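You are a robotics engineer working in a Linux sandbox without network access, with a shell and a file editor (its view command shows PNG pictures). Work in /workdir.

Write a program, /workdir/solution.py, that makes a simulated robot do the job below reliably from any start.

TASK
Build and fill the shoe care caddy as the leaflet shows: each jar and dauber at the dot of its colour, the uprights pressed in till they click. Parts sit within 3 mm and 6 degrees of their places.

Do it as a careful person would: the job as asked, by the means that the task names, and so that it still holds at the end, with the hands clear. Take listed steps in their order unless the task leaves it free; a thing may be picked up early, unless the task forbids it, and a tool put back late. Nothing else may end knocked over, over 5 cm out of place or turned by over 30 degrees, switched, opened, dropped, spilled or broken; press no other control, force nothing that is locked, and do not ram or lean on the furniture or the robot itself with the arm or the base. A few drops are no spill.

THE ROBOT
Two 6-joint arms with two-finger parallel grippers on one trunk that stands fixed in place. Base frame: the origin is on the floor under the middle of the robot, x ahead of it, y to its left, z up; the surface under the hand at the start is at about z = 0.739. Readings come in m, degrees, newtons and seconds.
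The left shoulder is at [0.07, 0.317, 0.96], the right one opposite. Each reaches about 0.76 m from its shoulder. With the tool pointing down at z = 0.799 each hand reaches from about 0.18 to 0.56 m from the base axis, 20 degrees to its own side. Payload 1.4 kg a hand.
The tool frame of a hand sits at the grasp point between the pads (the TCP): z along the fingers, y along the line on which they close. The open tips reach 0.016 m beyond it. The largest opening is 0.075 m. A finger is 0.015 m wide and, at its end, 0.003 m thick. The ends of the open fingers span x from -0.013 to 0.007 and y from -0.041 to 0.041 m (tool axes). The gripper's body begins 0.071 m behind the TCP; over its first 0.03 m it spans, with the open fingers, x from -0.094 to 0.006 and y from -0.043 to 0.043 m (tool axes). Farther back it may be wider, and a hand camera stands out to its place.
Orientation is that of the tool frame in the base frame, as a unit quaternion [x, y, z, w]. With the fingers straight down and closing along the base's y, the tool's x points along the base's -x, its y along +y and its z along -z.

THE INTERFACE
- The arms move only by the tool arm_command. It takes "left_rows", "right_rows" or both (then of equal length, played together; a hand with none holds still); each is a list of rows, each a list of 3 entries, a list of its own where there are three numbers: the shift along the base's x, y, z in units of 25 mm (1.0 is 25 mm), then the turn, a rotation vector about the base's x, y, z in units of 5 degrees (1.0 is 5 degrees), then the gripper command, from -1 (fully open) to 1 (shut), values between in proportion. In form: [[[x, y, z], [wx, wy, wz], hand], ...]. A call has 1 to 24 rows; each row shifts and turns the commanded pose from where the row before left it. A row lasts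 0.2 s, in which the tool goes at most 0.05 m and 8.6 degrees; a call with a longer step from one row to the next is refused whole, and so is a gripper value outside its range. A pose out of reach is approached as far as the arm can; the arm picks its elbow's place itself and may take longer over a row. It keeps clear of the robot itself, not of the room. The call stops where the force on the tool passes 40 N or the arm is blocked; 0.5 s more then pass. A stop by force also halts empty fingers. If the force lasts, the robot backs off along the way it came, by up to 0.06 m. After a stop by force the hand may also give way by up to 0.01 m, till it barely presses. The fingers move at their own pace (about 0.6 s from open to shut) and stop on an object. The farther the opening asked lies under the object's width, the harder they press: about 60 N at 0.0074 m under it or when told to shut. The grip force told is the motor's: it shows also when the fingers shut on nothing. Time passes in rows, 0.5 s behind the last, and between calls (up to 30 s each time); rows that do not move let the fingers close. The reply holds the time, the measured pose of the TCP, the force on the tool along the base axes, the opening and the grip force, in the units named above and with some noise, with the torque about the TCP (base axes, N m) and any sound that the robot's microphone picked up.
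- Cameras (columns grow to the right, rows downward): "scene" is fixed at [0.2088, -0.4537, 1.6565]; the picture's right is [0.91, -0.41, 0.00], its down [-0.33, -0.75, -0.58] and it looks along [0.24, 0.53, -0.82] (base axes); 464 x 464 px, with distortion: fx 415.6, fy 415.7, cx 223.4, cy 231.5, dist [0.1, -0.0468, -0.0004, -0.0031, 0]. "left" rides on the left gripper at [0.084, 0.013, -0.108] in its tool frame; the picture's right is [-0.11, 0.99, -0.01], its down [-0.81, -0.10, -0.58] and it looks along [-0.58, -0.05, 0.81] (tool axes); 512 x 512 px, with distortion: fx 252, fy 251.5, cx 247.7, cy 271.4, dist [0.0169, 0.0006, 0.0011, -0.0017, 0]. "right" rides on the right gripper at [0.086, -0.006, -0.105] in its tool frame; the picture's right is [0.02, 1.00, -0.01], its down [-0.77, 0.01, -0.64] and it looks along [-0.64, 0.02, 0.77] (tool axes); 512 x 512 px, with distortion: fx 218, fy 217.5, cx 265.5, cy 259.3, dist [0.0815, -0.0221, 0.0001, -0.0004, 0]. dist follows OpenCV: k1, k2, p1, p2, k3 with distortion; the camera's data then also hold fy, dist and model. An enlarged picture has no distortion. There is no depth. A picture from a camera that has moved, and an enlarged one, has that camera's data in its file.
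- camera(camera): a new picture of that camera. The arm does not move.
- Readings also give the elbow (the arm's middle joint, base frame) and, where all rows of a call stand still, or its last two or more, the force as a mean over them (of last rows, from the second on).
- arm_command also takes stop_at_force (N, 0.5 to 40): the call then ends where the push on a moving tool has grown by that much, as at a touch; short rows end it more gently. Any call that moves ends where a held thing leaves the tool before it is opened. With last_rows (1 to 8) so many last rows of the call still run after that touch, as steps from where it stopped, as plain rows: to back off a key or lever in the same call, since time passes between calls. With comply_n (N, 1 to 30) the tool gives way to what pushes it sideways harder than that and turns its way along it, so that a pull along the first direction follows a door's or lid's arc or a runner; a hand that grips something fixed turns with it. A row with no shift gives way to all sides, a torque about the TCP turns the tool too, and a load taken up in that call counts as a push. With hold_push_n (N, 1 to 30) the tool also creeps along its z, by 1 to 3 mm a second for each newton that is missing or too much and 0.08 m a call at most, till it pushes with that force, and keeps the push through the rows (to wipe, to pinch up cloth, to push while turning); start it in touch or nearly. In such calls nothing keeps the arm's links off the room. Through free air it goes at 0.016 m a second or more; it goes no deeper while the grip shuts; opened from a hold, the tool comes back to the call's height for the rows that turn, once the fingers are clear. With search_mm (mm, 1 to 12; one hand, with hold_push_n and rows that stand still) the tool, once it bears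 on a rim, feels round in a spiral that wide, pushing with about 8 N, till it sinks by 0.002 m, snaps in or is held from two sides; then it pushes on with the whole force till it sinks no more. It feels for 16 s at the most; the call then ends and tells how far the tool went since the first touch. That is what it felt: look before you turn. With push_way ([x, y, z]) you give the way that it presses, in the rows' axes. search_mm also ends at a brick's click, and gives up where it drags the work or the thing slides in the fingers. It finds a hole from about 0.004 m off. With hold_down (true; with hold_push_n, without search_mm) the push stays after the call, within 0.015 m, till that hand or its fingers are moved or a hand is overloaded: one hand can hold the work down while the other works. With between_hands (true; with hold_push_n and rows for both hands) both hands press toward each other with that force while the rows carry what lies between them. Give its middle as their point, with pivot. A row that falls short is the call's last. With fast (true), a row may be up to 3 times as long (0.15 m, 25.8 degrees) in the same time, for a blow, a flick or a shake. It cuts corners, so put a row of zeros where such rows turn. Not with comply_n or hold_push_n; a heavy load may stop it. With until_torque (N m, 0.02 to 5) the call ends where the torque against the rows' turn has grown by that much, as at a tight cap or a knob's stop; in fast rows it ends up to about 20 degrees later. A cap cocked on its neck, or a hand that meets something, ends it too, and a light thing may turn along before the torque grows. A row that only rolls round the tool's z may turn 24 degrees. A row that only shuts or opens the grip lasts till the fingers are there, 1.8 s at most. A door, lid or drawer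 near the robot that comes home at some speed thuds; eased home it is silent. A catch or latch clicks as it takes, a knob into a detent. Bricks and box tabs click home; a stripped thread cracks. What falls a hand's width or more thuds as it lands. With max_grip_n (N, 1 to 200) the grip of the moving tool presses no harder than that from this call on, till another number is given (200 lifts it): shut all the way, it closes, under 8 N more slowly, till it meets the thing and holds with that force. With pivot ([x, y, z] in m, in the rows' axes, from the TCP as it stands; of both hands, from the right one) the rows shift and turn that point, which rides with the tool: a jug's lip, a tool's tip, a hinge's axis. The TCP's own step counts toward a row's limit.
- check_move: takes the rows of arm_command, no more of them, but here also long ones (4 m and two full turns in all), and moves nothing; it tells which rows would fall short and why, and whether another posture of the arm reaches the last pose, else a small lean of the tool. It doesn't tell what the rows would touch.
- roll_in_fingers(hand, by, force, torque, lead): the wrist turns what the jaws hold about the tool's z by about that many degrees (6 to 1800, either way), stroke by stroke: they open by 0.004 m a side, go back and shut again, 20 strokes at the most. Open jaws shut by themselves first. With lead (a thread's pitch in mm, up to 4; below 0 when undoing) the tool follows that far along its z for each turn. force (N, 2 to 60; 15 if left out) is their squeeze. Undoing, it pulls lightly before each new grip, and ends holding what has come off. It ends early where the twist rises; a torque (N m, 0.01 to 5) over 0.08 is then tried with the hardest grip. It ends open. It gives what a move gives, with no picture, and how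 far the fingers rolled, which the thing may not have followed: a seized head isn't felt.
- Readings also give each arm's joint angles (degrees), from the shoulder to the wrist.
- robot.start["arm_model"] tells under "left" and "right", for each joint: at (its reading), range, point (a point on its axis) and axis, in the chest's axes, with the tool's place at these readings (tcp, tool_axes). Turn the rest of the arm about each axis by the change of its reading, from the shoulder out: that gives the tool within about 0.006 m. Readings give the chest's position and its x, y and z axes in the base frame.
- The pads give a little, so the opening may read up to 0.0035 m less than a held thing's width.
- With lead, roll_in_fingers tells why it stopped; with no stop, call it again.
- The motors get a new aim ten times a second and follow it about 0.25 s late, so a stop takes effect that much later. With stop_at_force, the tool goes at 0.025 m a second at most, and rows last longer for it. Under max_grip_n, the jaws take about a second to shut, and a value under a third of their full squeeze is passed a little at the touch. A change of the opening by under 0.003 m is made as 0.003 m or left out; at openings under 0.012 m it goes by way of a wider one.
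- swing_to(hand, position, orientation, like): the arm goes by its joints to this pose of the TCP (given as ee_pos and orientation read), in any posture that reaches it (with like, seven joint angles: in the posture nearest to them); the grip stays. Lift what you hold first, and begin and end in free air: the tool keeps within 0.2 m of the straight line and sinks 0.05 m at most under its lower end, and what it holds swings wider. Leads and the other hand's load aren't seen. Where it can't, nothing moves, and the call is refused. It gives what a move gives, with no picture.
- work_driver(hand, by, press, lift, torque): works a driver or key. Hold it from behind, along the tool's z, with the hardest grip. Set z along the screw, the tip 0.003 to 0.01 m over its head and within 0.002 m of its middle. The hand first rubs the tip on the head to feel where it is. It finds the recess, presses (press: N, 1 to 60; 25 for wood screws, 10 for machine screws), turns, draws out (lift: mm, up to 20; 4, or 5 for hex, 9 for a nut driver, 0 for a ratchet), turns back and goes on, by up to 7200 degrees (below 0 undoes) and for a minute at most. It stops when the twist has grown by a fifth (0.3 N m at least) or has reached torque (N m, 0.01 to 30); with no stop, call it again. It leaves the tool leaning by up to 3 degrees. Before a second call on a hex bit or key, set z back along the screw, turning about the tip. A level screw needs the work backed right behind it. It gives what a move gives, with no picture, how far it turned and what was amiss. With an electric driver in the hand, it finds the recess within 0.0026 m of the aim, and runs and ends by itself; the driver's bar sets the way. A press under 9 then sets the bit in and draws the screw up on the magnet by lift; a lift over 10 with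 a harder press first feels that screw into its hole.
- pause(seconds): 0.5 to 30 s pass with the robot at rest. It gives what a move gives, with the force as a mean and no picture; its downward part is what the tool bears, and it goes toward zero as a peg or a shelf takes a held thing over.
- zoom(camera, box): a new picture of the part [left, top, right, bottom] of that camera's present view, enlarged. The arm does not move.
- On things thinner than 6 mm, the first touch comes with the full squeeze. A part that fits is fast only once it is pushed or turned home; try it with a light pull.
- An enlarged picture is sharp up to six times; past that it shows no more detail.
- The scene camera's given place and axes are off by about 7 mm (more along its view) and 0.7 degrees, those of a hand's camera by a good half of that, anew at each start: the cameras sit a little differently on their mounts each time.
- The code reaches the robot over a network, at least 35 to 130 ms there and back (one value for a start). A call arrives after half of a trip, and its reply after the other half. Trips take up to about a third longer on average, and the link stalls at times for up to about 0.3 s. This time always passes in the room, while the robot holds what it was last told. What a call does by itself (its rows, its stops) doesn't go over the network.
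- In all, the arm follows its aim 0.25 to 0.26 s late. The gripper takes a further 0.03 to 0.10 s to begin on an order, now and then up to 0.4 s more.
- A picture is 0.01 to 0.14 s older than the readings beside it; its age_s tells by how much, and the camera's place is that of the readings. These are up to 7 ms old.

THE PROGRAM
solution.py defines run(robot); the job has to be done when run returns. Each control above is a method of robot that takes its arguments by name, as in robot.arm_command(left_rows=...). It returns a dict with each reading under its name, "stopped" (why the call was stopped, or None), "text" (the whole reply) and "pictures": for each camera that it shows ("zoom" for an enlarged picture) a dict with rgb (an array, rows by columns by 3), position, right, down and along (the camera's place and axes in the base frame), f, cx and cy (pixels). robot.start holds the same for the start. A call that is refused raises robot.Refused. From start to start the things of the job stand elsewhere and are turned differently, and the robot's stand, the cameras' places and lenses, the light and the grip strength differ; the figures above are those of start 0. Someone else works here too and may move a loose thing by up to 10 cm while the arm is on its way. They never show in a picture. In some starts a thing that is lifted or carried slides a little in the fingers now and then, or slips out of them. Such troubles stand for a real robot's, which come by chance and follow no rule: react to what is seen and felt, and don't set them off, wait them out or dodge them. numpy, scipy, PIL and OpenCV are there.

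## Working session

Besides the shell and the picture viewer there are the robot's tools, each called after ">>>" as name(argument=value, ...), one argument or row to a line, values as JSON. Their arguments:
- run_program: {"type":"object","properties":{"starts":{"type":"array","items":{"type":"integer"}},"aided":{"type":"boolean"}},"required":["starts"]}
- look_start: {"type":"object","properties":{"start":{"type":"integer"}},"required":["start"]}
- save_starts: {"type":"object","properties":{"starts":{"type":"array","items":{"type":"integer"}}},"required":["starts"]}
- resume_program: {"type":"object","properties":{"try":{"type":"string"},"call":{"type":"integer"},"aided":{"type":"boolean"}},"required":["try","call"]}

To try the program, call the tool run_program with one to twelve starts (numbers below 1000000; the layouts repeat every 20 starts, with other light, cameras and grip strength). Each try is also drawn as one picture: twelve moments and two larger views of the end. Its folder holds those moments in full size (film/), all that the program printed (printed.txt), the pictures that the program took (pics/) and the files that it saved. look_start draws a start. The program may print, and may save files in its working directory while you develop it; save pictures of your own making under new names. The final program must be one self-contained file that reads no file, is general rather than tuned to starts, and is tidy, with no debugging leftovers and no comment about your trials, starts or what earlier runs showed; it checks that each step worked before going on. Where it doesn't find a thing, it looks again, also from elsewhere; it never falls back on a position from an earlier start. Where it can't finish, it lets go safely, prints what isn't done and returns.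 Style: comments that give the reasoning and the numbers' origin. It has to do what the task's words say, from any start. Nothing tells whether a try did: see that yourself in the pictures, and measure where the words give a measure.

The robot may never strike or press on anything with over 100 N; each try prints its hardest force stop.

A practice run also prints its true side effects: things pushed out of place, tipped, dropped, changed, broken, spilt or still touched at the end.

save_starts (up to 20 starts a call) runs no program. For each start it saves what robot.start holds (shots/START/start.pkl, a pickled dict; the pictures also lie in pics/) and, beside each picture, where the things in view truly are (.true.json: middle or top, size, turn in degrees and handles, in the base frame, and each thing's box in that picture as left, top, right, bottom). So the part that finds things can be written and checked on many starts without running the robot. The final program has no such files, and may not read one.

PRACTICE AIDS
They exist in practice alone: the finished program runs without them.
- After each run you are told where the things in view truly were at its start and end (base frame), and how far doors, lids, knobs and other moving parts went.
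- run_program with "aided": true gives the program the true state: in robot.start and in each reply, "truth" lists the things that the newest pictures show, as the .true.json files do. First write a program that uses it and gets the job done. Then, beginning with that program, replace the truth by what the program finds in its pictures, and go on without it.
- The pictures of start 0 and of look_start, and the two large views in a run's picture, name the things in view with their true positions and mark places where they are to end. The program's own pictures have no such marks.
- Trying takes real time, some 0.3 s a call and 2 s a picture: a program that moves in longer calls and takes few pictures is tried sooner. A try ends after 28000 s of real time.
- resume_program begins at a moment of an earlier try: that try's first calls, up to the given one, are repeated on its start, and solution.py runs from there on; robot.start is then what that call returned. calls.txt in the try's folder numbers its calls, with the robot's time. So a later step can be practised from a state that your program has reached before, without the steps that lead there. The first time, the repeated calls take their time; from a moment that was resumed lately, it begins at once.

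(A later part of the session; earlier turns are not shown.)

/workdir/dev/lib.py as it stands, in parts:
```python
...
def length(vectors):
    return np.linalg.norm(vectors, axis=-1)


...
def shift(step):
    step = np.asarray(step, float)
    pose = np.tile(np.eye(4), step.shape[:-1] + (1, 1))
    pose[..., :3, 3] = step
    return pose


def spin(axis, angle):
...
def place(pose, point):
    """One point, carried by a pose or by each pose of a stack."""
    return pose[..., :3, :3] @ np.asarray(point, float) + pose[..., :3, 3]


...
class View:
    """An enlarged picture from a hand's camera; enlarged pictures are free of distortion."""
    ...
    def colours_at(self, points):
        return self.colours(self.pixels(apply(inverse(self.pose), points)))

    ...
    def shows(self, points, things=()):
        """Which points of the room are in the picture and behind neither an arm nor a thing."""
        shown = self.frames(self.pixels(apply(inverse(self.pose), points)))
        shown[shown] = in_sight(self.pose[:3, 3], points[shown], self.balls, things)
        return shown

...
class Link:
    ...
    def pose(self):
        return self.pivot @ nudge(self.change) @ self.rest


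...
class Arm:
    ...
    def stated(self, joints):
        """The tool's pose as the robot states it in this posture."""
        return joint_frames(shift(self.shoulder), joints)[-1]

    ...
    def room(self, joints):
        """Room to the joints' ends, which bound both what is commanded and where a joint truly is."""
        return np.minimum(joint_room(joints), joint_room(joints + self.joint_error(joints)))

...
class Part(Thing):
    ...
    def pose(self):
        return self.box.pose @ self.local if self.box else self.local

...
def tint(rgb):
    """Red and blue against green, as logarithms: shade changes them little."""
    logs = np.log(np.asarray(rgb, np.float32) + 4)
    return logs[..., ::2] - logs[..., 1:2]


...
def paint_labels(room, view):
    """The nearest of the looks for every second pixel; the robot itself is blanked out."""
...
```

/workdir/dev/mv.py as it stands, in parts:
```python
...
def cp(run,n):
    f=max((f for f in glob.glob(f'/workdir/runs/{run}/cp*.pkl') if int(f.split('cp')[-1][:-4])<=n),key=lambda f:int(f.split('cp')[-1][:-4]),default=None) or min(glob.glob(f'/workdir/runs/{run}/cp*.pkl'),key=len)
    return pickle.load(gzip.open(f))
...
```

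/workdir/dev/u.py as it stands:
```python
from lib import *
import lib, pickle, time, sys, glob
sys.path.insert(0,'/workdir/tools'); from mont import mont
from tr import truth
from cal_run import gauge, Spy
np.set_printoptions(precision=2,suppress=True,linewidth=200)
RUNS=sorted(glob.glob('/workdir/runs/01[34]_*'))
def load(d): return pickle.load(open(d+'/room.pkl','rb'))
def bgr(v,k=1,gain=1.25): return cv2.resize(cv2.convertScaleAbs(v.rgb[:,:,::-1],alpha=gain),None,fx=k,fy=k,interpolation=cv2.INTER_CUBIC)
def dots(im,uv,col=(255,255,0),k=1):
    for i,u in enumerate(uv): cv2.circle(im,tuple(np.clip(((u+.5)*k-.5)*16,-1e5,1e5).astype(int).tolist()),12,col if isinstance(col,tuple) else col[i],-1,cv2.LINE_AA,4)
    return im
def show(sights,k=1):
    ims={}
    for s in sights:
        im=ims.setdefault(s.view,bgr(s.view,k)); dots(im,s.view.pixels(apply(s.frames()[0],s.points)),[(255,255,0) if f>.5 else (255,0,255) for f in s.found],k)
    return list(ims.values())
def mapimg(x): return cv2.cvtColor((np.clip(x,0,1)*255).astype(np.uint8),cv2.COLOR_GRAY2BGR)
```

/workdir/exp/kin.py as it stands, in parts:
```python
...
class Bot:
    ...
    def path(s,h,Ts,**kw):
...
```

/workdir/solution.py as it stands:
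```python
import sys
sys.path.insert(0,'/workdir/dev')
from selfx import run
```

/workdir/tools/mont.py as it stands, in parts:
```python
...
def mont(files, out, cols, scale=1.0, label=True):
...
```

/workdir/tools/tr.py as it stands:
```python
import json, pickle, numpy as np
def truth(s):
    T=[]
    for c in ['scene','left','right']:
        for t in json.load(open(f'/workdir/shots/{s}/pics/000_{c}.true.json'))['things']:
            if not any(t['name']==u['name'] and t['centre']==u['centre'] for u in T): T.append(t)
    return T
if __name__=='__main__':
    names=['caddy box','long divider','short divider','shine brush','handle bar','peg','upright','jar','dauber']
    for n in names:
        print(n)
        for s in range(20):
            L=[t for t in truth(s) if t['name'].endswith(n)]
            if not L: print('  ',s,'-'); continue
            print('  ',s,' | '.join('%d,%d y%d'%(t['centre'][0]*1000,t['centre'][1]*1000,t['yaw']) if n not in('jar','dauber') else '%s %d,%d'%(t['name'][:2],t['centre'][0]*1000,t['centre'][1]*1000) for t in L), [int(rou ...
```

```bash
cd /workdir && cat src/75_seat.py src/80_job.py; cat dev/drv.py; cat tools/L tools/P tools/ed.py tools/build.py
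```

```text
# ------------------------------------------------------------------------------------------------
# Seating. The fits leave half a millimetre, less than the arms can be trusted for, so both cameras
# measure the part against the box at every step.
# ------------------------------------------------------------------------------------------------
# Jaws centre and square what they hold; it is free only to shift and turn between the pads.
CREEP_SPREAD = spread((1.5, 0.3, 1.5), (0.3, 2, 0.3))      # from one look to the next
GRIP_SPREAD = spread((2.5, 1.2, 2.5), (1, 3, 1))           # as it was taken
SLIP_SPREAD = spread((7, 1.2, 7), (1, 12, 1))              # when it has slid in the fingers
BOX_SPREAD = spread((2, 2, 0.01), (0.001, 0.001, 1))
SEATED_SPREAD = spread(0.8, 0.7)
LOADED_CAMERA_SPREAD = spread(2, 0.5)


class Watch:
    """A picture from each hand, with the box and the given parts in it fitted to both."""

    def __init__(self, room, points, parts):
        self.room = room
        self.views = {arm: arm.look_at(points, 0.035) for arm in room.arms}
        self.cameras = {arm: Link(view.pose, LOADED_CAMERA_SPREAD) for arm, view in self.views.items()}
        for widening, tries in ((1, 1), (4, 12)):
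            self.box = Link(room.box.pose, widening * BOX_SPREAD)
            self.chains = {room.box: [self.box]} | {part: self.seated_chain(part) for part in parts}
            if best_of(tries, self.box, self.links(), lambda: self.fit(3 * MM, *self.chains), 0.7) > 0.5:
                return
        raise Trouble("the box is not where it was")

    def seated_chain(self, part, widening=1):
        return [self.box, Link(inverse(self.room.box.pose) @ seat_of(self.room, part), widening * SEATED_SPREAD)]

    def links(self):
        return [*self.cameras.values(), *(chain[-1] for chain in self.chains.values())]

    def fit(self, tolerance, *judged):
        """Fits all things together, and returns the match of those to be judged."""
        hiding = {*self.room.things(), *(arm.held for arm in self.views if arm.held)}
        self.sights = sights = {thing: [Sight(view, thing.shape, self.cameras[arm], chain, hiding - {thing})
                          for arm, view in self.views.items()] for thing, chain in self.chains.items()}
        fit(sum(sights.values(), []), tolerance)
        return match([sight for thing in judged for sight in sights[thing]])

    def add(self, part, chain, tries, enough):
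        """Fits one more part, which hangs on this chain of links. Returns its match."""
        self.chains[part] = chain
        best_of(tries, chain[-1], self.links(), lambda: self.fit(2 * MM, part), enough)
        part.pose = chain[0].pose @ chain[1].pose
        return self.fit(0.8 * MM, part)

    def add_held(self, arm, sigmas, enough=0.9):
        """Fits the part in a hand, allowing it ever more freedom till it matches well enough."""
        part, to_camera = arm.held, inverse(self.views[arm].pose) @ arm.tool
        results = []
        for sigma in sigmas:
            grip = Link(to_camera @ part.in_hand, sigma, to_camera @ shift(PAD * MM * UP))
            tries = 40 if sigma is SLIP_SPREAD else 6
            # More freedom always matches a little better, so it has to earn its place.
            results.append((self.add(part, [self.cameras[arm], grip], tries, enough) - 0.04 * len(results), grip))
            if results[-1][0] > enough - 0.1:
                break
        grip = max(results, key=lambda result: result[0])[1]
        edges = self.add(part, [self.cameras[arm], grip], 1, enough)
        if edges < 0.35:
            raise Trouble(f"the {part.name} does not sit in the hand as it did")
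        part.in_hand = inverse(to_camera) @ grip.pose
        return edges

    def note_poses(self):
        for thing, chain in self.chains.items():
            thing.pose = functools.reduce(np.matmul, [link.pose for link in chain])


def seat_of(room, part):
    """The part's seat, turned to whichever of the poses that look alike is nearest to the part's."""
    seat = room.box.pose @ part.goal
    turn, count = heading(inverse(seat) @ part.pose), len(part.kind.turns)
    if count <= 2:
        turn = np.rint(turn * count / (2 * np.pi)) * 2 * np.pi / count
    return seat @ spin(Z, turn)


def is_in_place(room, part):
    """The task allows 3 mm and 6 degrees; a quarter of that is kept for the measuring error."""
    middle = shift(part.shape.middle)
    miss = difference(seat_of(room, part) @ middle, part.pose @ middle)
    return length(miss[:3]) < 2.25 * MM and length(miss[3:]) < 4.5 * DEG


def leading_end(part):
    return part.shape.corners[part.shape.corners[:, Z] < 0.5 * MM]


def carry_to_seat(room, arm):
    """Posts the other hand to watch, and brings the part over its seat."""
    part, entry, grip = arm.held, arm.held.kind.entry, present_grip(arm)
    seat = seat_stop(room, part, grip, room.box.pose).pose_for((room.arms.index(arm), 0))
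    poses = seat @ shift(np.outer((entry, 0, entry + HOVER), UP))
    postures = arm.joints_for(np.vstack([poses @ grip["pose"], seat @ grip["pose"] @ BACKED_OFF]))
    points = np.vstack([part.kind.balls[::3, :3], np.resize(leading_end(part), (len(part.kind.balls) // 2, 3))])
    go_and_view(room, arm.other, apply(poses[0], points + 2 * MM * UP),
                eyes=[(arm.frames(postures[0])[-1] @ arm.mount)[:3, 3]],
                other=arm.balls(np.vstack([postures, arm.joints]), arm.width))
    room.travel(arm, postures[2])
    arm.settle(poses[2] @ grip["pose"][0], 2 * MM)


class Fitting:
    """A held part on its way into its seat. Heights count from the seat, along the way in."""

    def __init__(self, room, arm):
        self.room, self.arm, self.part = room, arm, arm.held
        self.entry, self.play = self.part.kind.entry, self.part.kind.play
        self.free_lead = arm.lead
        self.edges = 1.0
        self.look(GRIP_SPREAD)

    def look(self, sigma=CREEP_SPREAD):
        room, part = self.room, self.part
        part.pose = self.arm.tool @ part.in_hand
        watch = self.watch = Watch(room, part.corners, part.mates)
        self.edges = watch.add_held(self.arm, [sigma, SLIP_SPREAD], self.edges - 0.08)
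        watch.note_poses()
        # The mates have play in their own seats, and the part has to follow their tops.
        strays = [place(mate.pose - seat_of(room, mate), mate.shape.size * UP) for mate in part.mates]
        self.seat = shift(np.mean(strays or [0 * UP], 0)) @ seat_of(room, part)
        offsets = apply(inverse(self.seat) @ part.pose, leading_end(part)) - leading_end(part)
        self.height, self.aside = offsets[:, Z].mean(), length(offsets[:, :2]).max()

    def tool_for(self, height):
        """Counted from the part as it was seen, so that the arm's remaining error drops out."""
        way = inverse(self.part.pose) @ self.seat @ shift(height * UP)
        return self.arm.tool @ self.part.in_hand @ way @ inverse(self.part.in_hand)

    def push(self):
        """The lead that contact has built up, in the seat's axes; 10 mm are 3 to 7 N."""
        return (self.arm.lead - self.free_lead)[:3] @ self.seat[:3, :3]

    def relax(self):
        self.arm.play([advance(self.arm.stated_tool, self.free_lead)])

    def line_up(self, height, play):
        """Friction makes fine moves hunt, so a few corrections are as good as many."""
        self.arm.settle(self.tool_for(height + 3 * MM))
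        self.free_lead = self.arm.lead
        self.look()
        for _ in range(3):
            if self.aside > play:
                self.arm.settle(self.tool_for(height), 0.5 * MM)
                self.look()

    def wiggle(self, radius):
        """Three circles across the way in; they find the opening, and break the friction."""
        angles = np.linspace(0, 6 * np.pi, 23)
        steps = spin(Z, angles)[:, :3, X] * radius * np.abs(np.sin(angles / 6))[:, None] ** 0.5
        self.arm.play(shift(steps @ self.seat[:3, :3].T) @ self.arm.aim)

    def push_in(self, bottom):
        """Goes in by steps. False if the part hangs up before it is down to the given height."""
        # A peg has no floor under it, so it is aimed at its place and not beyond.
        deepest, stalls = 0 if self.part.kind.name == "peg" else -2 * MM, 0
        for _ in range(25):
            before = self.height
            self.arm.glide(self.tool_for(max(self.height - 5 * MM, deepest)), 2.5 * MM)
            self.look()
            if self.height < 0.5 * MM or (self.height < bottom and self.push()[Z] < -4 * MM):
                return True
            if self.height > max(before - MM, bottom):
                self.wiggle((3 + 1.5 * stalls) * MM)
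                self.look()
            stalls = stalls + 1 if self.height > max(before - MM, bottom) else 0
            if stalls > 2 or length(self.push()[:2]) > 10 * MM or self.push()[Z] < -20 * MM:
                break
        return self.height < bottom

    def press_till_click(self, clicks):
        """A push fit takes up to about 25 N, and the robot stops a call at 40 N."""
        for force in (10, 16, 22, 28, 33, 33):
            if self.arm.clicks == clicks:
                self.arm.play([self.arm.pressing(self.arm.joints, -each * UP) for each in (force - 3, force)])
            if self.arm.clicks == clicks and force > 25:
                self.wiggle(3 * MM)
        # Ease off in stages, or the wrist swings back.
        self.arm.play([advance(self.arm.stated_tool, share * self.arm.lead) for share in (0.7, 0.4, 0.1)])
        return self.arm.clicks > clicks


def seat_part(room, arm):
    """Puts the held part in, lets go, and looks whether it sits right."""
    fitting, part, clicks = Fitting(room, arm), arm.held, arm.clicks
    # An upright's catch holds it about 1.5 mm up until it is pressed.
    has_catch = part.kind.name == "upright"
    bottom = (3.5 if has_catch else 1.8) * MM
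    for _ in range(4):
        fitting.line_up(fitting.entry + 2.5 * MM, fitting.play)
        if fitting.push_in(bottom):
            break
        fitting.relax()
    else:
        arm.settle(fitting.tool_for(fitting.entry + HOVER), 3 * MM)
        raise Trouble(f"the {part.name} hangs up {fitting.height / MM:.0f} mm short of its seat")
    # No walls guide the jars and the brush, so they are set down anew till they stand in the middle.
    for _ in range(4):
        if part.kind.name in ("jar", "brush") and fitting.aside > 1.3 * MM:
            fitting.relax()
            fitting.line_up(2 * MM, MM)
            fitting.push_in(bottom)
    fast = not has_catch or fitting.press_till_click(clicks)
    fitting.relax()
    part.tie_to(room.box)
    let_go(arm)

    watch = Watch(room, part.corners, part.mates)
    edges = watch.add(part, [watch.box, Link(part.local, 2 * SEATED_SPREAD)], 6, 0.85)
    watch.note_poses()
    print("SEATED", round(edges, 2), (twist(inverse(seat_of(room, part)) @ part.pose) / spread(1, 1)).round(1), fast)
    if edges < 0.35 or not is_in_place(room, part):
        raise Trouble(f"the {part.name} does not sit in its place")
    if not fast:
        raise Trouble(f"the {part.name} did not click")
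    part.done = True
# ------------------------------------------------------------------------------------------------
# The job.
# ------------------------------------------------------------------------------------------------
def dot_colours(room, views, dots):
    """The creams' names for three dots: red, brown and black are ever less red, in any light."""
    redness = []
    for dot in dots:
        points = apply(room.box.pose, circle(dot, 2.0) * room.scale * MM)
        redness.append(np.median([tint(view.colours_at(points))[:, 0]
                                  for view in best_views(views, points + MM * UP, [room.box], 5)]))
    return [CREAMS[rank] for rank in np.argsort(np.argsort(redness)[::-1])]


def list_parts(room, views):
    """The parts in the leaflet's order, each with its place in the box."""
    kinds = kinds_of_parts(room.scale)
    pose, room.box = room.box.pose, Part(kinds["box"])
    room.box.pose = pose
    jars = dot_colours(room, views, [(x, JAR_Y, BOX_FLOOR) for x in DOT_X])
    daubers = dot_colours(room, views, [(x + SMALL_DOT_OFFSET, DAUBER_Y, BOX_HEIGHT) for x in DOT_X])

    def part(name, x, y, z=0.0, colour=None, turn=np.eye(4)):
        return Part(kinds[name], colour, shift(np.array([x, y, BOX_FLOOR + z]) * room.scale * MM) @ turn)

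    spine = part("long divider", 0, SPINE_Y)
    ribs = [part("short divider", x, SPINE_Y - SHORT_SLOT_Y) for x in (-SHORT_X, SHORT_X)]
    filling = [part("brush", 0, BRUSH_Y),
               *[part("jar", x, JAR_Y, colour=colour) for x, colour in zip(DOT_X, jars)],
               *[part("dauber", x, DAUBER_Y, colour=colour) for x, colour in zip(DOT_X, daubers)]]
    uprights = [part("upright", x, SPINE_Y) for x in (-MORTISE_X, MORTISE_X)]
    bar = part("bar", 0, SPINE_Y, SHOULDER)
    pegs = [part("peg", x, SPINE_Y + PEG_TIP_Y, PEG_HOLE, turn=ON_SIDE) for x in (-MORTISE_X, MORTISE_X)]
    bar.mates = uprights
    for rib, peg, upright in zip(ribs, pegs, uprights):
        rib.mates, peg.mates = [spine], [upright]
    return [spine, *ribs, *filling, *uprights, bar, *pegs]


def get_ready(room):
    """Calibrates the arms and finds the box, the parts and the free table."""
    for arm in room.arms:
        # Shut jaws hide the least. Straight up is the one way known to be free.
        arm.opening = 4 * MM
        arm.play([shift(UP * max(0, room.table + 0.26 - arm.aim[Z, 3])) @ arm.aim])
    for arm in room.arms:
        room.park(arm)
    views = calibrate(room)
    learn_table_colour(room, views)
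    room.parts = list_parts(room, views)
    take_stock(room, survey(room, views, 4, room.box.middle, 0.7))


def place_box(room):
    for leg in plan_box_move(room):
        slide(room, room.box, leg._replace(start=room.box.pose))
        if not look_closely(room, room.box, 6):
            raise Trouble("the box is not where it was left")


def advance_part(room, part):
    """Takes a part one leg further on its way into the box."""
    if part.pose is None:
        raise Trouble(f"the {part.name} is not to be seen")
    holder = next((arm for arm in room.arms if arm.held is part), None)
    cost, leg = plan_carry(room, part, holder)
    print("PLAN", round(cost, 1), leg.arm.name, leg.end is not None)
    if cost > 4 and not holder and len(part.kind.holds) and (draw := plan_draw(room, part)):
        slide(room, part, draw)
        stray = 20
    elif np.isinf(cost):
        raise Trouble(f"there is no way to bring the {part.name} to its place")
    else:
        if not holder:
            pick_up(room, part, leg)
        if leg.end is None:
            carry_to_seat(room, leg.arm)
            seat_part(room, leg.arm)
            return
        put_down(room, part, leg)
        stray = 5
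    if not look_closely(room, part, stray):
        raise Trouble(f"the {part.name} is not where it was left")


def recover(room, failures):
    """Frees the hands and looks at everything anew; the more often it has failed, the closer."""
    for arm in room.arms:
        back_away(room, arm)
    for arm in room.arms:
        # A grip that keeps failing is given up, so that the part is taken anew.
        if arm.held and failures % 3 == 0:
            set_aside(room, arm)
    take_stock(room, survey(room, [], min(3 + failures, 7), room.box.middle, 0.7))


def build(room):
    """Takes the leaflet's steps in their order. Gives up when one of them has failed eight times."""
    failures, legs = collections.Counter(), collections.Counter()
    troubled = box_placed = False
    while part := next((part for part in room.parts if not part.done), None):
        try:
            if troubled:
                recover(room, failures[part])
                troubled = False
            elif not box_placed:
                box_placed = True
                place_box(room)
            else:
                legs[part] += 1
                advance_part(room, part)
        except Trouble as trouble:
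            print(f"Trouble: {trouble}.")
            failures[part] += 1
            troubled = True
        if failures[part] == 8 or legs[part] == 20:
            return


def run(robot):
    room = Room(robot)
    for _ in range(3):
        try:
            get_ready(room)
            build(room)
            break
        except Trouble as trouble:
            print(f"Trouble: {trouble}.")
    for step, arm in itertools.product((back_away, set_aside, Room.park), room.arms):
        with contextlib.suppress(Trouble):
            if arm.held or step is not set_aside:
                step(room, arm)
    missing = [part.name for part in room.parts if not part.done] if room.parts else ["all parts"]
    print(f"Not done: {', '.join(missing)}." if missing else "The caddy is built and filled.")
"""development driver: logging, checkpoints, overlays, score from the truth"""
import lib, pickle, time, traceback, os, re, sys, gzip
from lib import *
sys.path.insert(0,'/workdir/tools'); from mont import mont
np.set_printoptions(precision=2,suppress=True,linewidth=200)
CFG=eval(open('/workdir/dev/cfg.txt').read())
class Spy:
    def __init__(s,robot,n=0): s.robot=robot; s.start=robot.start; s.Refused=robot.Refused; s.n=n; s.last=None
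    def call(s,n,k):
        r=getattr(s.robot,n)(**k); s.n+=1; s.last=r
        if r.get('truth'): TRUTH.append((s.n,r['truth']))
        extra=[l for l in r['text'].split('\n') if 'hear' in l or 'sound' in l]
        if r.get('stopped') or extra: print('!!',s.n,r.get('stopped') or '',*extra)
        return r
    def __getattr__(s,n):
        if n.startswith('__'): raise AttributeError(n)
        return lambda **k: s.call(n,k)
    def __getstate__(s): return dict(n=s.n)
def overlay(sights,name):
    from u import show
    mont(show(sights),name,2)
def wrap(owner,name,after):
    f=getattr(owner,name)
    def g(*a,**k):
        try: return f(*a,**k)
        finally: after(*a)
    setattr(owner,name,g)
def hook():
    def looked(f,*a):
        if not hasattr(f,'seat'): return
        t=twist(inverse(f.seat)@f.part.pose)/spread(1,1)
        print('  %d'%SPY[0].n,'off %.1f %.1f %.1f rot %.1f %.1f %.1f'%tuple(t),'push %.0f %.0f %.0f'%tuple(f.push()*1000),'m',*['%d'%(100*s.found.mean()) if len(s.found) else '-' for s in LAST[::-1]])
    wrap(lib.Fitting,'look',looked)
    wrap(lib.Watch,'add',lambda w,*a: overlay(LAST,'w%04d.jpg'%SPY[0].n))
    def fitted(s,*a): LAST[:]=s
    wrap(lib,'fit',fitted)
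    wrap(lib,'fit_resting',lambda room,part,views,*a: len(views)<4 and overlay(LAST,'r%04d.jpg'%SPY[0].n))
    wrap(lib.Arm,'play',lambda a,aims: MOVES.append((SPY[0].n,a.name,len(aims),solve_joints(shift(a.shoulder),a.aim),solve_joints(shift(a.shoulder),a.stated_tool),a.joints,SPY[0].last.get(a.name+'_wrist_force'),a.held and a.held.name,a.width)))
LAST=[];MOVES=[];TRUTH=[];SPY=[]
def save(room,tag):
    n=SPY[0].n; print('CHECKPOINT',n,tag,'cpu %.0f'%time.process_time()); pickle.dump(room,gzip.open('cp%d.pkl'%n,'wb',1))
def resume():
    room=pickle.load(gzip.open('/workdir/runs/%s/cp%d.pkl'%CFG['resume'],'rb')); K=kinds_of_parts(room.scale)
    for a in room.arms: a.robot=SPY[0]; a.clicks=0
    for p in [room.box]+room.parts:
        p.kind=K[p.kind.name]; p.shape=p.kind.shape
    return room
def run(robot):
    hook(); out=sys.stdout; sys.stdout=open('log.txt','w',buffering=1); SPY[:]=[Spy(robot,CFG['resume'][1] if CFG.get('resume') else 0)]
    try:
        step=lib.advance_part
        lib.advance_part=lambda room,part: (save(room,part.name),step(room,part))
        if CFG.get('resume'): room=resume(); lib.Room.__init__=lambda s,r: vars(s).update(vars(room)); lib.get_ready=lib.place_box=lambda room: None
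        lib.run(SPY[0])
    except Exception: print('CRASH',repr(sys.exception()),[(f.name,f.lineno) for f in traceback.extract_tb(sys.exception().__traceback__) if f.name!='g'])
    for c in ('scene','left','right'): SPY[0].camera(camera=c)
    sys.stdout=out; pickle.dump(MOVES,open('moves.pkl','wb')); pickle.dump(TRUTH,open('truth.pkl','wb'))
#!/usr/bin/env python3
"""L run : outline of the logs of runs with this prefix;  L run a b : all lines of calls a..b"""
import sys,glob,re,os
for d in sorted(glob.glob('/workdir/runs/'+sys.argv[1]+'*')):
    L=open(d+'/log.txt').read().splitlines(); n=0; out=[]
    if len(sys.argv)>2:
        for l in L:
            m=re.match(r'(?:  |CHECKPOINT |!! )(\d+)',l); n=int(m[1]) if m else n
            if int(sys.argv[2])<=n<=int(sys.argv[3]): print(re.sub(' +',' ',l))
        continue
    for l in L:
        w=l.split(); l=re.sub(' +',' ',l)
        if l.startswith(' ') or w[0] in('GRASP',) or l.endswith('heard: snap'): continue
        if w[0]=='CLOSE':
            e=float(re.search(r' ([\d.]+) \[',l)[1]); out.append('.' if e>.78 else '(%s%d)'%(''.join(x[:2] for x in l[6:].split(' 0')[0].split()),e*100))
        elif w[0]=='CHECKPOINT': out.append('|%s%s'%(w[1],w[-3][:2]))
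        elif w[0]=='PLAN': out.append(w[2][0].upper()+w[1]+('' if w[3]=='False' else 'via'))
        elif w[0]=='LAST':
            if float(w[2])<.8: out.append('(%s)'%l)
        elif w[0]=='SEATED':
            v=[float(x) for x in re.search(r'\[(.*)\]',l)[1].split()]
            if float(w[1])<.7 or max(map(abs,v[:3]))>1.4: out.append('(%s)'%l)
        else: out.append('{%s}'%l.replace('Trouble: the ','').replace('stopped in ','')[:260 if 'CRASH' in l else 64])
    print(d[14:],' '.join(out).replace('. ','.')[:int(os.environ.get('N',1100))])
    if os.path.exists(d+'/truth.pkl'): sys.stdout.flush(); os.system('python /workdir/tools/score.py %s | cut -d" " -f2-'%d[14:])
#!/usr/bin/env python3
"""P run scale cols n...: montage of the pictures (or wN / rN overlays, or fN film frames) of these calls"""
import sys,glob,cv2
sys.path.insert(0,'/workdir/tools'); from mont import mont
d=glob.glob('/workdir/runs/'+sys.argv[1])[0]; calls=[l.split() for l in open(d+'/calls.txt')]
pics=[int(c[0]) for c in calls if c[0].isdigit() and c[-1] in('zoom','camera')]
ims=[]
for a in sys.argv[4:]:
    if a[0] in 'wr': f=min(glob.glob(d+'/%s[0-9]*.jpg'%a[0]),key=lambda f:abs(int(f[-8:-4])-int(a[1:])))
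    elif a[0]=='f': f=sorted(glob.glob(d+'/film/*'))[int(a[1:])]
    else: f=min(glob.glob(d+'/pics/*.png'),key=lambda f:abs(int(f.split('/')[-1].split('_')[0])-int(a)))
    ims.append(cv2.putText(cv2.imread(f),f.split('/')[-1][:5],(4,24),0,.8,(0,255,255),2))
mont(ims,'/workdir/tmp/a.png',int(sys.argv[3]),float(sys.argv[2]))
def sub(f,a,b):
    f='/workdir/'+f if '/' in f else __import__('glob').glob(f'/workdir/src/{f}*')[0]
    s=open(f).read(); assert s.count(a)==1,(f,a,s.count(a)); open(f,'w').write(s.replace(a,b))
def cut(f,a,z,b):
    """replace from the start of a up to the start of z (or the end if z is None)"""
    f='/workdir/'+f if '/' in f else __import__('glob').glob(f'/workdir/src/{f}*')[0]
    s=open(f).read(); assert s.count(a)==1,(f,a,s.count(a)); i=s.index(a); j=len(s) if z is None else s.index(z,i); open(f,'w').write(s[:i]+b+s[j:])
"""build.py [dev_script]: joins src/*.py into lib.py (for offline use) and solution.py"""
import glob, sys
text='\n\n'.join(open(f).read() for f in sorted(glob.glob('/workdir/src/*.py')))
open('/workdir/dev/lib.py','w').write(text)
if len(sys.argv)>1:
    if sys.argv[1]!='-': open('/workdir/solution.py','w').write(f"import sys\nsys.path.insert(0,'/workdir/dev')\nfrom {sys.argv[1]} import run\n")
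else: open('/workdir/solution.py','w').write(text)
```

```bash
cd /workdir && df -h . | tail -1 && ls runs | tail -12 && ls dev tools && head -5 runs/021_start4/calls.txt && ls runs/021_start4 | head -20 && ls runs/021_start4/pics | head -8 && cat runs/021_start4/pics/005*.json && cat dev/mv.py dev/u.py tools/score.py; head -60 runs/021_start4/log.txt | cut -c1-100 | paste -sd'|'
```

```text
/dev/vda        252G  5.5G   76G   7% /
016_start13
017_start13
018_start13
019_start13
020_start0
020_start1
021_start1
021_start2
021_start3
021_start4
022_start3
023_start0
dev:
__pycache__
ba.py
ba2.py
ba3.py
cal_run.py
cfg.txt
dims.py
drv.py
lib.py
mv.py
selfx.py
syn.py
t1.py
t10.py
t11.py
t12.py
t2.py
t3.py
t4.py
t5.py
t6.py
t7.py
t8.py
t9.py
u.py

tools:
L
P
__pycache__
am.py
build.py
ed.py
hist.py
mont.py
ov.py
plans.py
score.py
seen.py
tr.py
1 0.8 s arm_command
2 2.1 s arm_command
3 4.3 s arm_command
4 7.0 s arm_command
5 11.3 s arm_command
calls.txt
cp317.pkl
cp392.pkl
cp520.pkl
cp601.pkl
cp700.pkl
cp793.pkl
film
film.png
log.txt
moves.pkl
pics
printed.txt
r0275.jpg
r0295.jpg
r0298.jpg
r0317.jpg
r0349.jpg
r0353.jpg
r0357.jpg
000_left.json
000_left.png
000_right.json
000_right.png
000_scene.json
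000_scene.png
007_zoom.json
007_zoom.png
CLOSE upright 0.39 [-5. -0.  8.]|CLOSE upright 0.38 [-1.  5.  4.]|CLOSE upright 0.33 [ 2.  3. -4.]|CLOSE upright 0.43 [ -3.   2. -22.]|CLOSE upright 0.3 [-2. -1. -9.]|CLOSE upright 0.38 [ 3.  2. -4.]|CLOSE bar 0.95 [-1. -1. -0.]|CLOSE brush 0.8 [11.  0.  0.]|CLOSE black jar 0.9 [ 1. -1.  0.]|CLOSE brown jar 0.63 [ 2. -0. -0.]|CLOSE brown jar 0.33 [ 3. -3. -0.]|CLOSE brown jar 0.37 [-8. -9. -0.]|CLOSE red jar 0.86 [-0. -2.  0.]|CLOSE black dauber 0.83 [ 1. -0.  0.]|CLOSE brown dauber 0.83 [ 0. -2.  0.]|CLOSE red dauber 0.85 [ 1. -1.  0.]|CLOSE long divider 0 [0. 0. 0.]|CLOSE long divider 0.0 [0. 0. 0.]|CLOSE long divider 0.69 [ 3.  5. -0.]|CLOSE short divider 0.94 [-0.  1. -0.]|CLOSE short divider 0.82 [1. 4. 0.]|CLOSE peg 0.94 [-0. -0. -0.]|CLOSE peg 0.96 [0. 1. 0.]|CLOSE upright 0.39 [-2. -1.  1.]|CLOSE upright 0.45 [-3.  2. -2.]|CLOSE upright 0.4 [-1. -1.  0.]|CLOSE upright 0.36 [ 1. -1. -1.]|CLOSE upright 0.41 [-6.  3. -2.]|CLOSE upright 0.37 [-1. -0. -0.]|CLOSE brown jar 0.77 [ 1. -0. -0.]|CLOSE long divider 0 [ 0.  0. -0.]|CLOSE long divider 0.64 [ 2.  2. -0.]|CLOSE long divider 0.54 [-1.  2.  1.]|BOX 368 13.056308172040811 [5.3 5.3 5.3 5.3 5.3]|LAST LOOK 0.94 [-0.8  0.3  1.7  0.1 -0.   0.1]|GRASP 43.0 42.9|CLOSE box 0.94 [-3. -2. -0.]|LAST LOOK 0.9 [-0.1 -0.5  1.   0.   0.  -0.1]|GRASP 27.6 27.7|CLOSE box 0.94 [-3. -1. -1.]|CHECKPOINT 317 long divider cpu 141|Trouble: the long divider is not to be seen.|CLOSE black dauber 0.93 [ 0. -2. -0.]|CLOSE brown dauber 0.92 [ 1. -1.  0.]|CLOSE red dauber 0.91 [-0. -1.  0.]|CLOSE upright 0.89 [ 0. -1.  0.]|CLOSE upright 0.41 [-3. -2. -6.]|CLOSE upright 0.31 [-0. -2.  2.]|CLOSE upright 0.4 [ 1. -2.  3.]|CLOSE long divider 0.82 [-1.  3. -0.]|CLOSE upright 0.48 [-1.  0.  0.]|CLOSE upright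 0.49 [ 1. -3. -1.]|CLOSE upright 0.53 [-1. -2. -0.]|CHECKPOINT 392 long divider cpu 191|PLAN 2.2 right False|LAST LOOK 0.93 [-4.5 -1.4 -0.1 -0.1  0.2  0.2]|GRASP 0.0 5.0|Trouble: the jaws closed to 0 mm, which is not the long divider.|CLOSE brown jar 0.52 [-0. -1.  0.]|CLOSE brown dauber 0.91 [-3.  0. -0.]cat: 'runs/021_start4/pics/005*.json': No such file or directory
```

```bash
cd /workdir && cat runs/021_start4/pics/007_zoom.json; echo; cat dev/mv.py dev/u.py tools/score.py tools/mont.py; ls runs/021_start4/pics | grep png | head -30 | paste -sd' '; sed -n 5,30p runs/021_start4/calls.txt | paste -sd'|'
```

```text
{"position": [0.1647, 0.072, 1.2669], "right": [-0.3891, 0.6607, -0.642], "down": [0.5173, 0.7334, 0.4412], "along": [0.7622, -0.1604, -0.6271], "f": 243.7, "cx": 239.9, "cy": 245.0, "age_s": 0.045}
"""mv.py run [a b]: moves of these calls, or those where the lead first grew large"""
from u import *
import gzip
def cp(run,n):
    f=max((f for f in glob.glob(f'/workdir/runs/{run}/cp*.pkl') if int(f.split('cp')[-1][:-4])<=n),key=lambda f:int(f.split('cp')[-1][:-4]),default=None) or min(glob.glob(f'/workdir/runs/{run}/cp*.pkl'),key=len)
    return pickle.load(gzip.open(f))
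if __name__=='__main__':
  for d in sorted(glob.glob('/workdir/runs/'+sys.argv[1]+'*')):
    run=d[14:]; M=pickle.load(open(d+'/moves.pkl','rb')); J={}; last=-99; room=cp(run,9999); print(run)
    for m in M:
        J[m[1]]=m[5]; lead=(m[3]-m[4])/DEG; big=abs(lead[:3]).max()>3.5
        if (int(sys.argv[2])<=m[0]<=int(sys.argv[3])) if len(sys.argv)>2 else big and m[0]-last>25:
            a=room.arms[m[1]=='right']; A=a.balls(m[5],m[8]); B=a.other.balls(J.get(a.other.name,a.other.joints),.01)
            D=length(A[:,None,:3]-B[:,:3])-A[:,None,3]-B[:,3]; i=np.array(cheapest(D))-HAND_COUNT; S=room.stand.distance(A[:,:3])-A[:,3]; S[HAND_COUNT:HAND_COUNT+3]=9
            print(m[0],m[1][0],m[2],'q',*(m[5]/DEG).astype(int),'lead',*lead.round().astype(int),'F%.0f'%length(np.array(m[6])),m[7] or '','arms %d'%(D.min()*1000),*i,'stand %d'%(S.min()*1000),S.argmin()-HAND_COUNT,'tcp',*(a.frames(m[5])[-1][:3,3]*1000).astype(int))
        if big: last=m[0]
from lib import *
import lib, pickle, time, sys, glob
sys.path.insert(0,'/workdir/tools'); from mont import mont
from tr import truth
from cal_run import gauge, Spy
np.set_printoptions(precision=2,suppress=True,linewidth=200)
RUNS=sorted(glob.glob('/workdir/runs/01[34]_*'))
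def load(d): return pickle.load(open(d+'/room.pkl','rb'))
def bgr(v,k=1,gain=1.25): return cv2.resize(cv2.convertScaleAbs(v.rgb[:,:,::-1],alpha=gain),None,fx=k,fy=k,interpolation=cv2.INTER_CUBIC)
def dots(im,uv,col=(255,255,0),k=1):
    for i,u in enumerate(uv): cv2.circle(im,tuple(np.clip(((u+.5)*k-.5)*16,-1e5,1e5).astype(int).tolist()),12,col if isinstance(col,tuple) else col[i],-1,cv2.LINE_AA,4)
    return im
def show(sights,k=1):
    ims={}
    for s in sights:
        im=ims.setdefault(s.view,bgr(s.view,k)); dots(im,s.view.pixels(apply(s.frames()[0],s.points)),[(255,255,0) if f>.5 else (255,0,255) for f in s.found],k)
    return list(ims.values())
def mapimg(x): return cv2.cvtColor((np.clip(x,0,1)*255).astype(np.uint8),cv2.COLOR_GRAY2BGR)
"""score.py run...: true end errors in the box frame (aided drv runs)"""
import pickle,sys,glob,numpy as np
def goals():
    G=[('long divider',0,-8,21.7),('brush',0,24.8,30.3),('bar',0,-8,130.5)]
    for s in(-1,1): G+=[('short divider',s*33.7,-37.2,21.7),('upright',s*121,-8,83.1),('peg',s*121,-14.65,144.3)]
    for x in(-67.45,0,67.45): G+=[('jar',x,-41.1,30.5),('dauber',x,67.9,57)]
    return G
def errors(things):
    b=[t for t in things if t['name']=='caddy box'][-1]; s=b['size'][0]/277.5*1000; a=np.radians(b['yaw']); out=[]
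    P=np.array([t['centre'] for t in things])*1000-np.array(b['centre'])*1000+(0,0,18*s)
    P=P@np.array([[np.cos(a),-np.sin(a),0],[np.sin(a),np.cos(a),0],[0,0,1]])
    for n,*g in goals():
        c=[(np.linalg.norm(p-np.multiply(g,s)),*(p-np.multiply(g,s)),t['tilt'],0 if n in('jar','dauber') else (t['yaw']-b['yaw']+90)%180-90) for p,t in zip(P,things) if t['name'].endswith(n)]
        out.append((n,*(min(c) if c else [np.nan]*6)))
    return out
def final(d):
    T=pickle.load(open(d+'/truth.pkl','rb')); return [t for n,L in T[-7:] for t in L]
if __name__=='__main__':
    for d in sorted(x for a in sys.argv[1:] for x in glob.glob('/workdir/runs/'+a+'*')):
        print(d[14:],*['%s%.1f'%(n[:2],e)+('!t%d,y%d'%(t,y) if max(t*(n!='peg'),abs(y))>3 else '') for n,e,_,_,_,t,y in errors(final(d)) if e<30])
import sys, cv2, numpy as np
def mont(files, out, cols, scale=1.0, label=True):
    ims=[]
    for f in files:
        im=cv2.imread(f) if isinstance(f,str) else f
        if scale!=1: im=cv2.resize(im,None,fx=scale,fy=scale,interpolation=cv2.INTER_CUBIC if scale>1 else cv2.INTER_AREA)
        if label and isinstance(f,str): cv2.putText(im,'/'.join(f.split('/')[-3::2]),(3,12),0,0.4,(0,255,255),1)
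        ims.append(im)
    h=max(i.shape[0] for i in ims); w=max(i.shape[1] for i in ims)
    rows=(len(ims)+cols-1)//cols
    M=np.zeros((rows*h,cols*w,3),np.uint8)
    for k,im in enumerate(ims):
        r,c=divmod(k,cols); M[r*h:r*h+im.shape[0],c*w:c*w+im.shape[1]]=im
    cv2.imwrite(out,M)
if __name__=='__main__':
    mont(sys.argv[4:],sys.argv[1],int(sys.argv[2]),float(sys.argv[3]))
000_left.png 000_right.png 000_scene.png 007_zoom.png 008_zoom.png 009_zoom.png 010_zoom.png 014_zoom.png 015_zoom.png 016_zoom.png 020_zoom.png 021_zoom.png 022_zoom.png 026_zoom.png 027_zoom.png 028_zoom.png 031_zoom.png 032_zoom.png 033_zoom.png 035_zoom.png 036_zoom.png 038_zoom.png 040_zoom.png 041_zoom.png 042_zoom.png 045_zoom.png 046_zoom.png 047_zoom.png 051_zoom.png 052_zoom.png
5 11.3 s arm_command|6 11.3 s zoom|7 11.5 s zoom|8 11.8 s zoom|9 11.9 s zoom|10 17.7 s arm_command|11 20.7 s arm_command|12 20.8 s zoom|13 21.0 s zoom|14 21.1 s zoom|15 26.8 s arm_command|16 29.4 s arm_command|17 29.4 s zoom|18 29.7 s zoom|19 29.8 s zoom|20 35.6 s arm_command|21 38.2 s arm_command|22 38.3 s zoom|23 38.6 s zoom|24 38.7 s zoom|25 42.2 s arm_command|26 42.3 s zoom|27 42.6 s zoom|28 42.7 s zoom|29 46.7 s arm_command|30 46.8 s zoom
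```

```bash
cd /workdir && python tools/build.py - && cat > dev/vw.py <<'E'
"""views_of(run, room, a, b): the views of calls a..b, rebuilt from pics and moves"""
from mv import *
import json
def views_of(run,room,a,b):
    d='/workdir/runs/'+run; calls=[l.split() for l in open(d+'/calls.txt')]
    zs=[int(c[0]) for c in calls if c[0].isdigit() and c[-1]=='zoom']
    fs=sorted(glob.glob(d+'/pics/*_zoom.png'),key=lambda f:int(f.split('/')[-1].split('_')[0]))
    M=pickle.load(open(d+'/moves.pkl','rb')); out=[]
    for n,f in zip(zs,fs):
        if not a<=n<=b: continue
        p=json.load(open(f[:-3]+'json')); p['rgb']=cv2.imread(f)[:,:,::-1].copy()
        for arm in room.arms:
            m=[m for m in M if m[0]<=n and m[1]==arm.name][-1]; arm.joints=m[5]; arm.width=m[8]; arm.stated_tool=arm.stated(m[4]); arm.aim=arm.stated(m[3])
        arm=min(room.arms,key=lambda arm:length((arm.stated_tool@arm.stated_mount)[:3,3]-p['position']))
        v=View(p,arm); v.call=n; v.wide=abs(p['f']/arm.focal-512/296)<.01; out.append(v)
    return out
def truth_at(run,n):
    T=pickle.load(open('/workdir/runs/'+run+'/truth.pkl','rb')); out={}
    for k,L in T:
        if k>n: break
        for t in L: out[t['name'],tuple(np.round(np.array(t['centre'])/.01))]=t
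    return list(out.values())
E
cat > dev/t13.py <<'E'
from vw import *
run='021_start4'; room=cp(run,317); V=[v for v in views_of(run,room,0,175) if v.wide]
print(len(V),[v.call for v in V][-6:],[(a.table_tint,a.table_light) for a in room.arms],room.scale)
COL=np.array([(60,140,60),(230,230,230),(0,0,0),(90,200,240),(40,70,120),(0,110,220),(0,0,255),(255,80,0),(128,0,128)],np.uint8)
ims=[]
for v in V[3::9]:
    v.labels=paint_labels(room,v); ims+= [bgr(v,.5,1),COL[v.labels]]
mont(ims,'/workdir/tmp/a.png',6)
for t in truth_at(run,170): print(t['name'],np.round(t['centre'],3),round(t['yaw']),end='; ')
E
cd dev && python t13.py
```

```text
0 [] [(array([-0.18, -0.1 ], dtype=float32), np.float32(95.0)), (array([-0.18, -0.1 ], dtype=float32), np.float32(97.0))] 1.0718505999124623Traceback (most recent call last):
  File "/workdir/dev/t13.py", line 8, in <module>
    mont(ims,'/workdir/tmp/a.png',6)
    ~~~~^^^^^^^^^^^^^^^^^^^^^^^^^^^^
  File "/workdir/tools/mont.py", line 9, in mont
    h=max(i.shape[0] for i in ims); w=max(i.shape[1] for i in ims)
ValueError: max() iterable argument is empty
```

View /workdir/tmp/a.png

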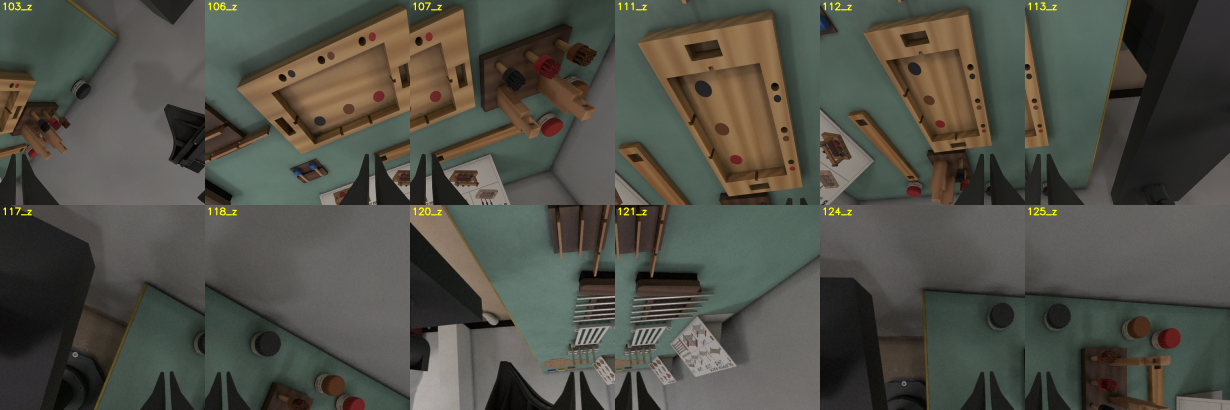

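```bash
cd /workdir/dev && python - <<'E'
import sys; sys.path.insert(0,'/workdir/tools'); from ed import *
sub('dev/vw.py',"v.wide=abs(p['f']/arm.focal-512/296)<.01; out.append(v)\n","out.append(v)\n    import collections\n    C=collections.Counter((v.focal,*v.centre) for v in out)\n    for v in out: v.wide=C[(v.focal,*v.centre)]>2 and v.focal>300\n")
E
python t13.py
```

```text
56 [115, 116, 118, 119, 122, 123] [(array([-0.18, -0.1 ], dtype=float32), np.float32(95.0)), (array([-0.18, -0.1 ], dtype=float32), np.float32(97.0))] 1.0718505999124623
caddy box [ 0.46 -0.03  0.75] 89; long divider [ 0.47 -0.31  0.76] -90; short divider [ 0.38 -0.31  0.76] -180; short divider [ 0.43 -0.31  0.76] 179; shine brush [ 0.53 -0.47  0.76] 171; handle bar [0.7  0.12 0.74] 88; black cream jar [0.41 0.4  0.76] 107; black cream dauber [0.49 0.17 0.79] -103; brown cream jar [0.63 0.36 0.76] 34; brown cream dauber [0.49 0.29 0.79] 17; red cream jar [0.72 0.33 0.76] -93; red cream dauber [0.49 0.23 0.79] -170; peg [ 0.64 -0.2   0.75] -91; peg [ 0.64 -0.25  0.75] -91; upright [0.56 0.28 0.82] 86; upright [0.56 0.18 0.82] 86; 
```

View /workdir/tmp/a.png

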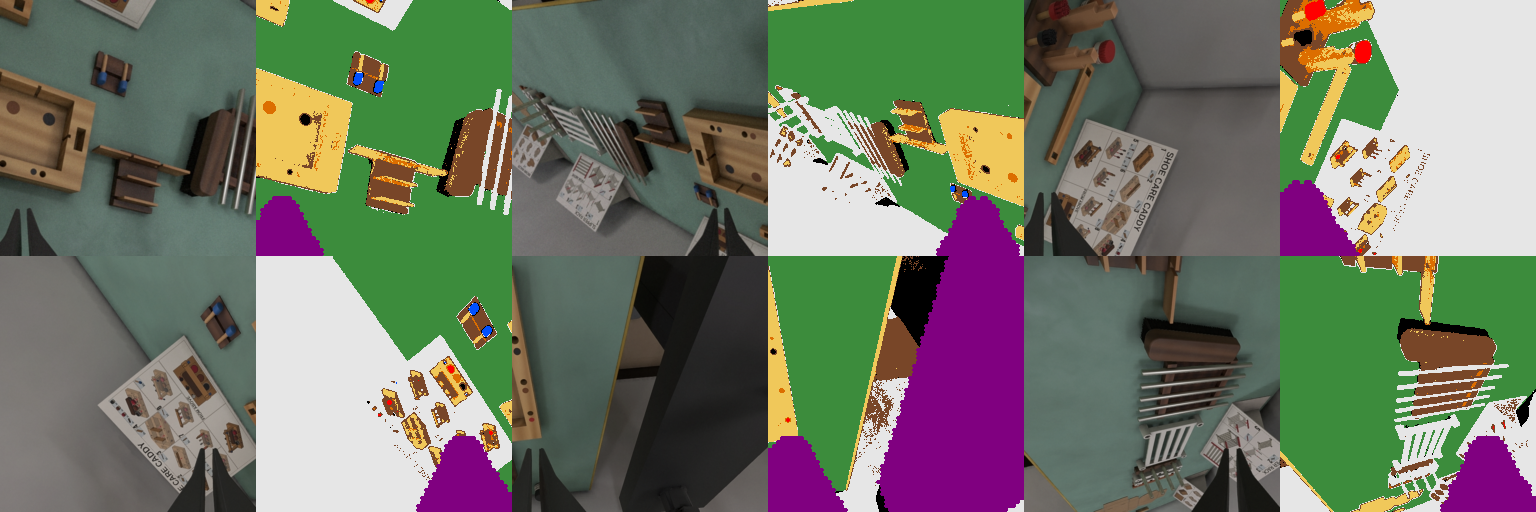

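```bash
cd /workdir/dev && cat syn.py && cat >> vw.py <<'E'
def first_cp(run): return min(int(f.split('cp')[-1][:-4]) for f in glob.glob(f'/workdir/runs/{run}/cp*.pkl'))
def tpose(t): return shift(t['centre'])@spin(Z,t['yaw']*DEG)
def gauge_of(run):
    n=first_cp(run); room=cp(run,n); T=pickle.load(open('/workdir/runs/'+run+'/truth.pkl','rb'))
    b=[t for k,L in T if k<=n for t in L if t['name']=='caddy box'][-1]
    return room.box.pose@shift(room.box.shape.middle)@inverse(tpose(b))
E
cat > t14.py <<'E'
from vw import *
for run in ['021_start%d'%i for i in (1,2,3,4)]:
    room=cp(run,first_cp(run)); V=[v for v in views_of(run,room,0,130) if v.wide]; G=gauge_of(run); print(run,room.arms[0].table_tint,room.arms[0].table_light)
    F=collections.defaultdict(list)
    for v in V:
        rgb=v.rgb[::2,::2]; ti,li=tint(rgb)-v.arm.table_tint,rgb.max(-1)+4.; bare=length(ti)<.08; usual=np.percentile(li[bare],60) if bare.mean()>.05 else v.arm.table_light
        for t in truth_at(run,125):
            p=place(G@tpose(t),(0,0,t['size'][2]/2-(.05 if t['name']=='upright' else .006)))[None]
            if 'peg' not in t['name'] and v.shows(p)[0]:
                c=v.colours_at(p)[0]; F[t['name']].append([*(tint(c)-v.arm.table_tint),np.log((c.max()+4)/usual)])
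    print('  '+' '.join('%s %s'%(k.replace(' cream','').replace(' ','_'),'/'.join('%.0f:%.0f'%tuple(q) for q in 100*np.percentile(f,[25,75],axis=0).T)) for k,f in sorted(F.items())))
E
python t14.py
```

```text
"""rooms made from the true layouts, without pictures"""
from u import *
class Dummy:
    def __init__(s,n): s.start=pickle.load(open(f'/workdir/shots/{n}/start.pkl','rb'))
def true_pose(part,t):
    R=spin(Z,t['yaw']*DEG)@(ON_SIDE if part.kind.name=='peg' else np.eye(4))
    return shift(t['centre'])@R@shift(-part.shape.middle)
def assign(room,T,G=np.eye(4)):
    T=list(T)
    for p in room.parts:
        for t in T:
            if t['name'].endswith(p.kind.name) and (p.colour or '') in t['name']: p.pose=G@true_pose(p,t); T.remove(t); break
def synth(n):
    room=Room(Dummy(n)); T=truth(n); b=T[[t['name'] for t in T].index('caddy box')]
    room.scale=b['size'][0]/.2775; room.table=b['foot_top_z'][0]; room.box.pose=shift(b['centre'][:2]+[room.table])@spin(Z,b['yaw']*DEG)
    dc=lib.dot_colours; lib.dot_colours=lambda *a:CREAMS[::-1]; room.parts=list_parts(room,[]); lib.dot_colours=dc; assign(room,T)
    room.walls=ConvexHull(grid((-1,1.2),(-1,1))).equations; room.clutter[:]=0
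    for p in room.things():
        if p.kind.rack and p.kind.name!='long divider': room.clutter[footprints([p],.03 if p.kind.name!='peg' else .01)]=p.kind.rack
    room.bare=(room.clutter==0)&(CELL_PLACES[...,0]>.16)
    for a in room.arms: a.joints=a.mirrored(PARKED); a.stated_tool=a.stated(a.joints)
    return room
021_start1 [-0.17 -0.14] 109.0
  black_dauber 14:15/11:14/-164:-143 black_jar 17:49/-31:8/-97:-13 brown_dauber 63:66/-25:-22/-83:-68 brown_jar 54:70/-30:-19/-26:-13 caddy_box 43:50/-36:-31/20:32 handle_bar 49:51/-32:-29/9:20 long_divider 45:64/-59:-30/-100:-32 red_dauber 122:133/17:20/-67:-42 red_jar 132:143/36:41/-3:9 shine_brush 39:41/-7:-6/-35:-31 short_divider 42:62/-56:-31/-103:-14 upright 46:48/-34:-31/-9:3
021_start2 [-0.11 -0.22] 107.0
  black_dauber 11:11/15:19/-202:-177 black_jar 11:11/7:10/-144:-135 brown_dauber 54:59/-32:-25/-85:-76 brown_jar 64:67/-48:-42/-37:-30 caddy_box 37:42/-24:-19/6:18 handle_bar 37:39/-26:-22/20:25 long_divider 46:50/-68:-57/-88:-79 red_dauber 112:118/4:8/-60:-43 red_jar 133:139/11:13/-14:-3 shine_brush 44:46/-18:-15/-52:-43 short_divider 35:43/-62:-40/-70:-34 upright 38:41/-50:-46/-19:-8
021_start3 [-0.29 -0.18] 128.0
  black_dauber 14:22/9:13/-165:-141 black_jar 15:23/6:9/-127:-110 brown_dauber 65:71/-24:-17/-104:-84 brown_jar 63:66/-38:-33/-48:-34 caddy_box 39:41/-32:-28/2:14 handle_bar 45:47/-34:-30/-4:8 long_divider 48:52/-65:-54/-121:-107 red_dauber 133:146/23:29/-70:-49 red_jar 125:137/9:12/-9:1 shine_brush 38:41/-13:-9/-62:-55 short_divider 39:49/-61:-47/-125:-94 upright 44:47/-42:-37/-37:-17
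021_start4 [-0.18 -0.1 ] 95.0
  black_dauber 18:23/5:10/-168:-143 black_jar 18:20/7:10/-110:-89 brown_dauber 66:70/-33:-25/-85:-60 brown_jar 49:55/-26:-23/-2:11 caddy_box 42:45/-28:-25/26:37 handle_bar 51:53/-37:-32/17:27 long_divider 49:61/-42:-22/-81:-16 red_dauber 126:134/10:10/-49:-24 red_jar 75:127/-15:7/11:22 shine_brush 43:46/-9:-6/-32:-25 short_divider 43:50/-36:-16/-51:13 upright 48:50/-25:-23/7:20
```

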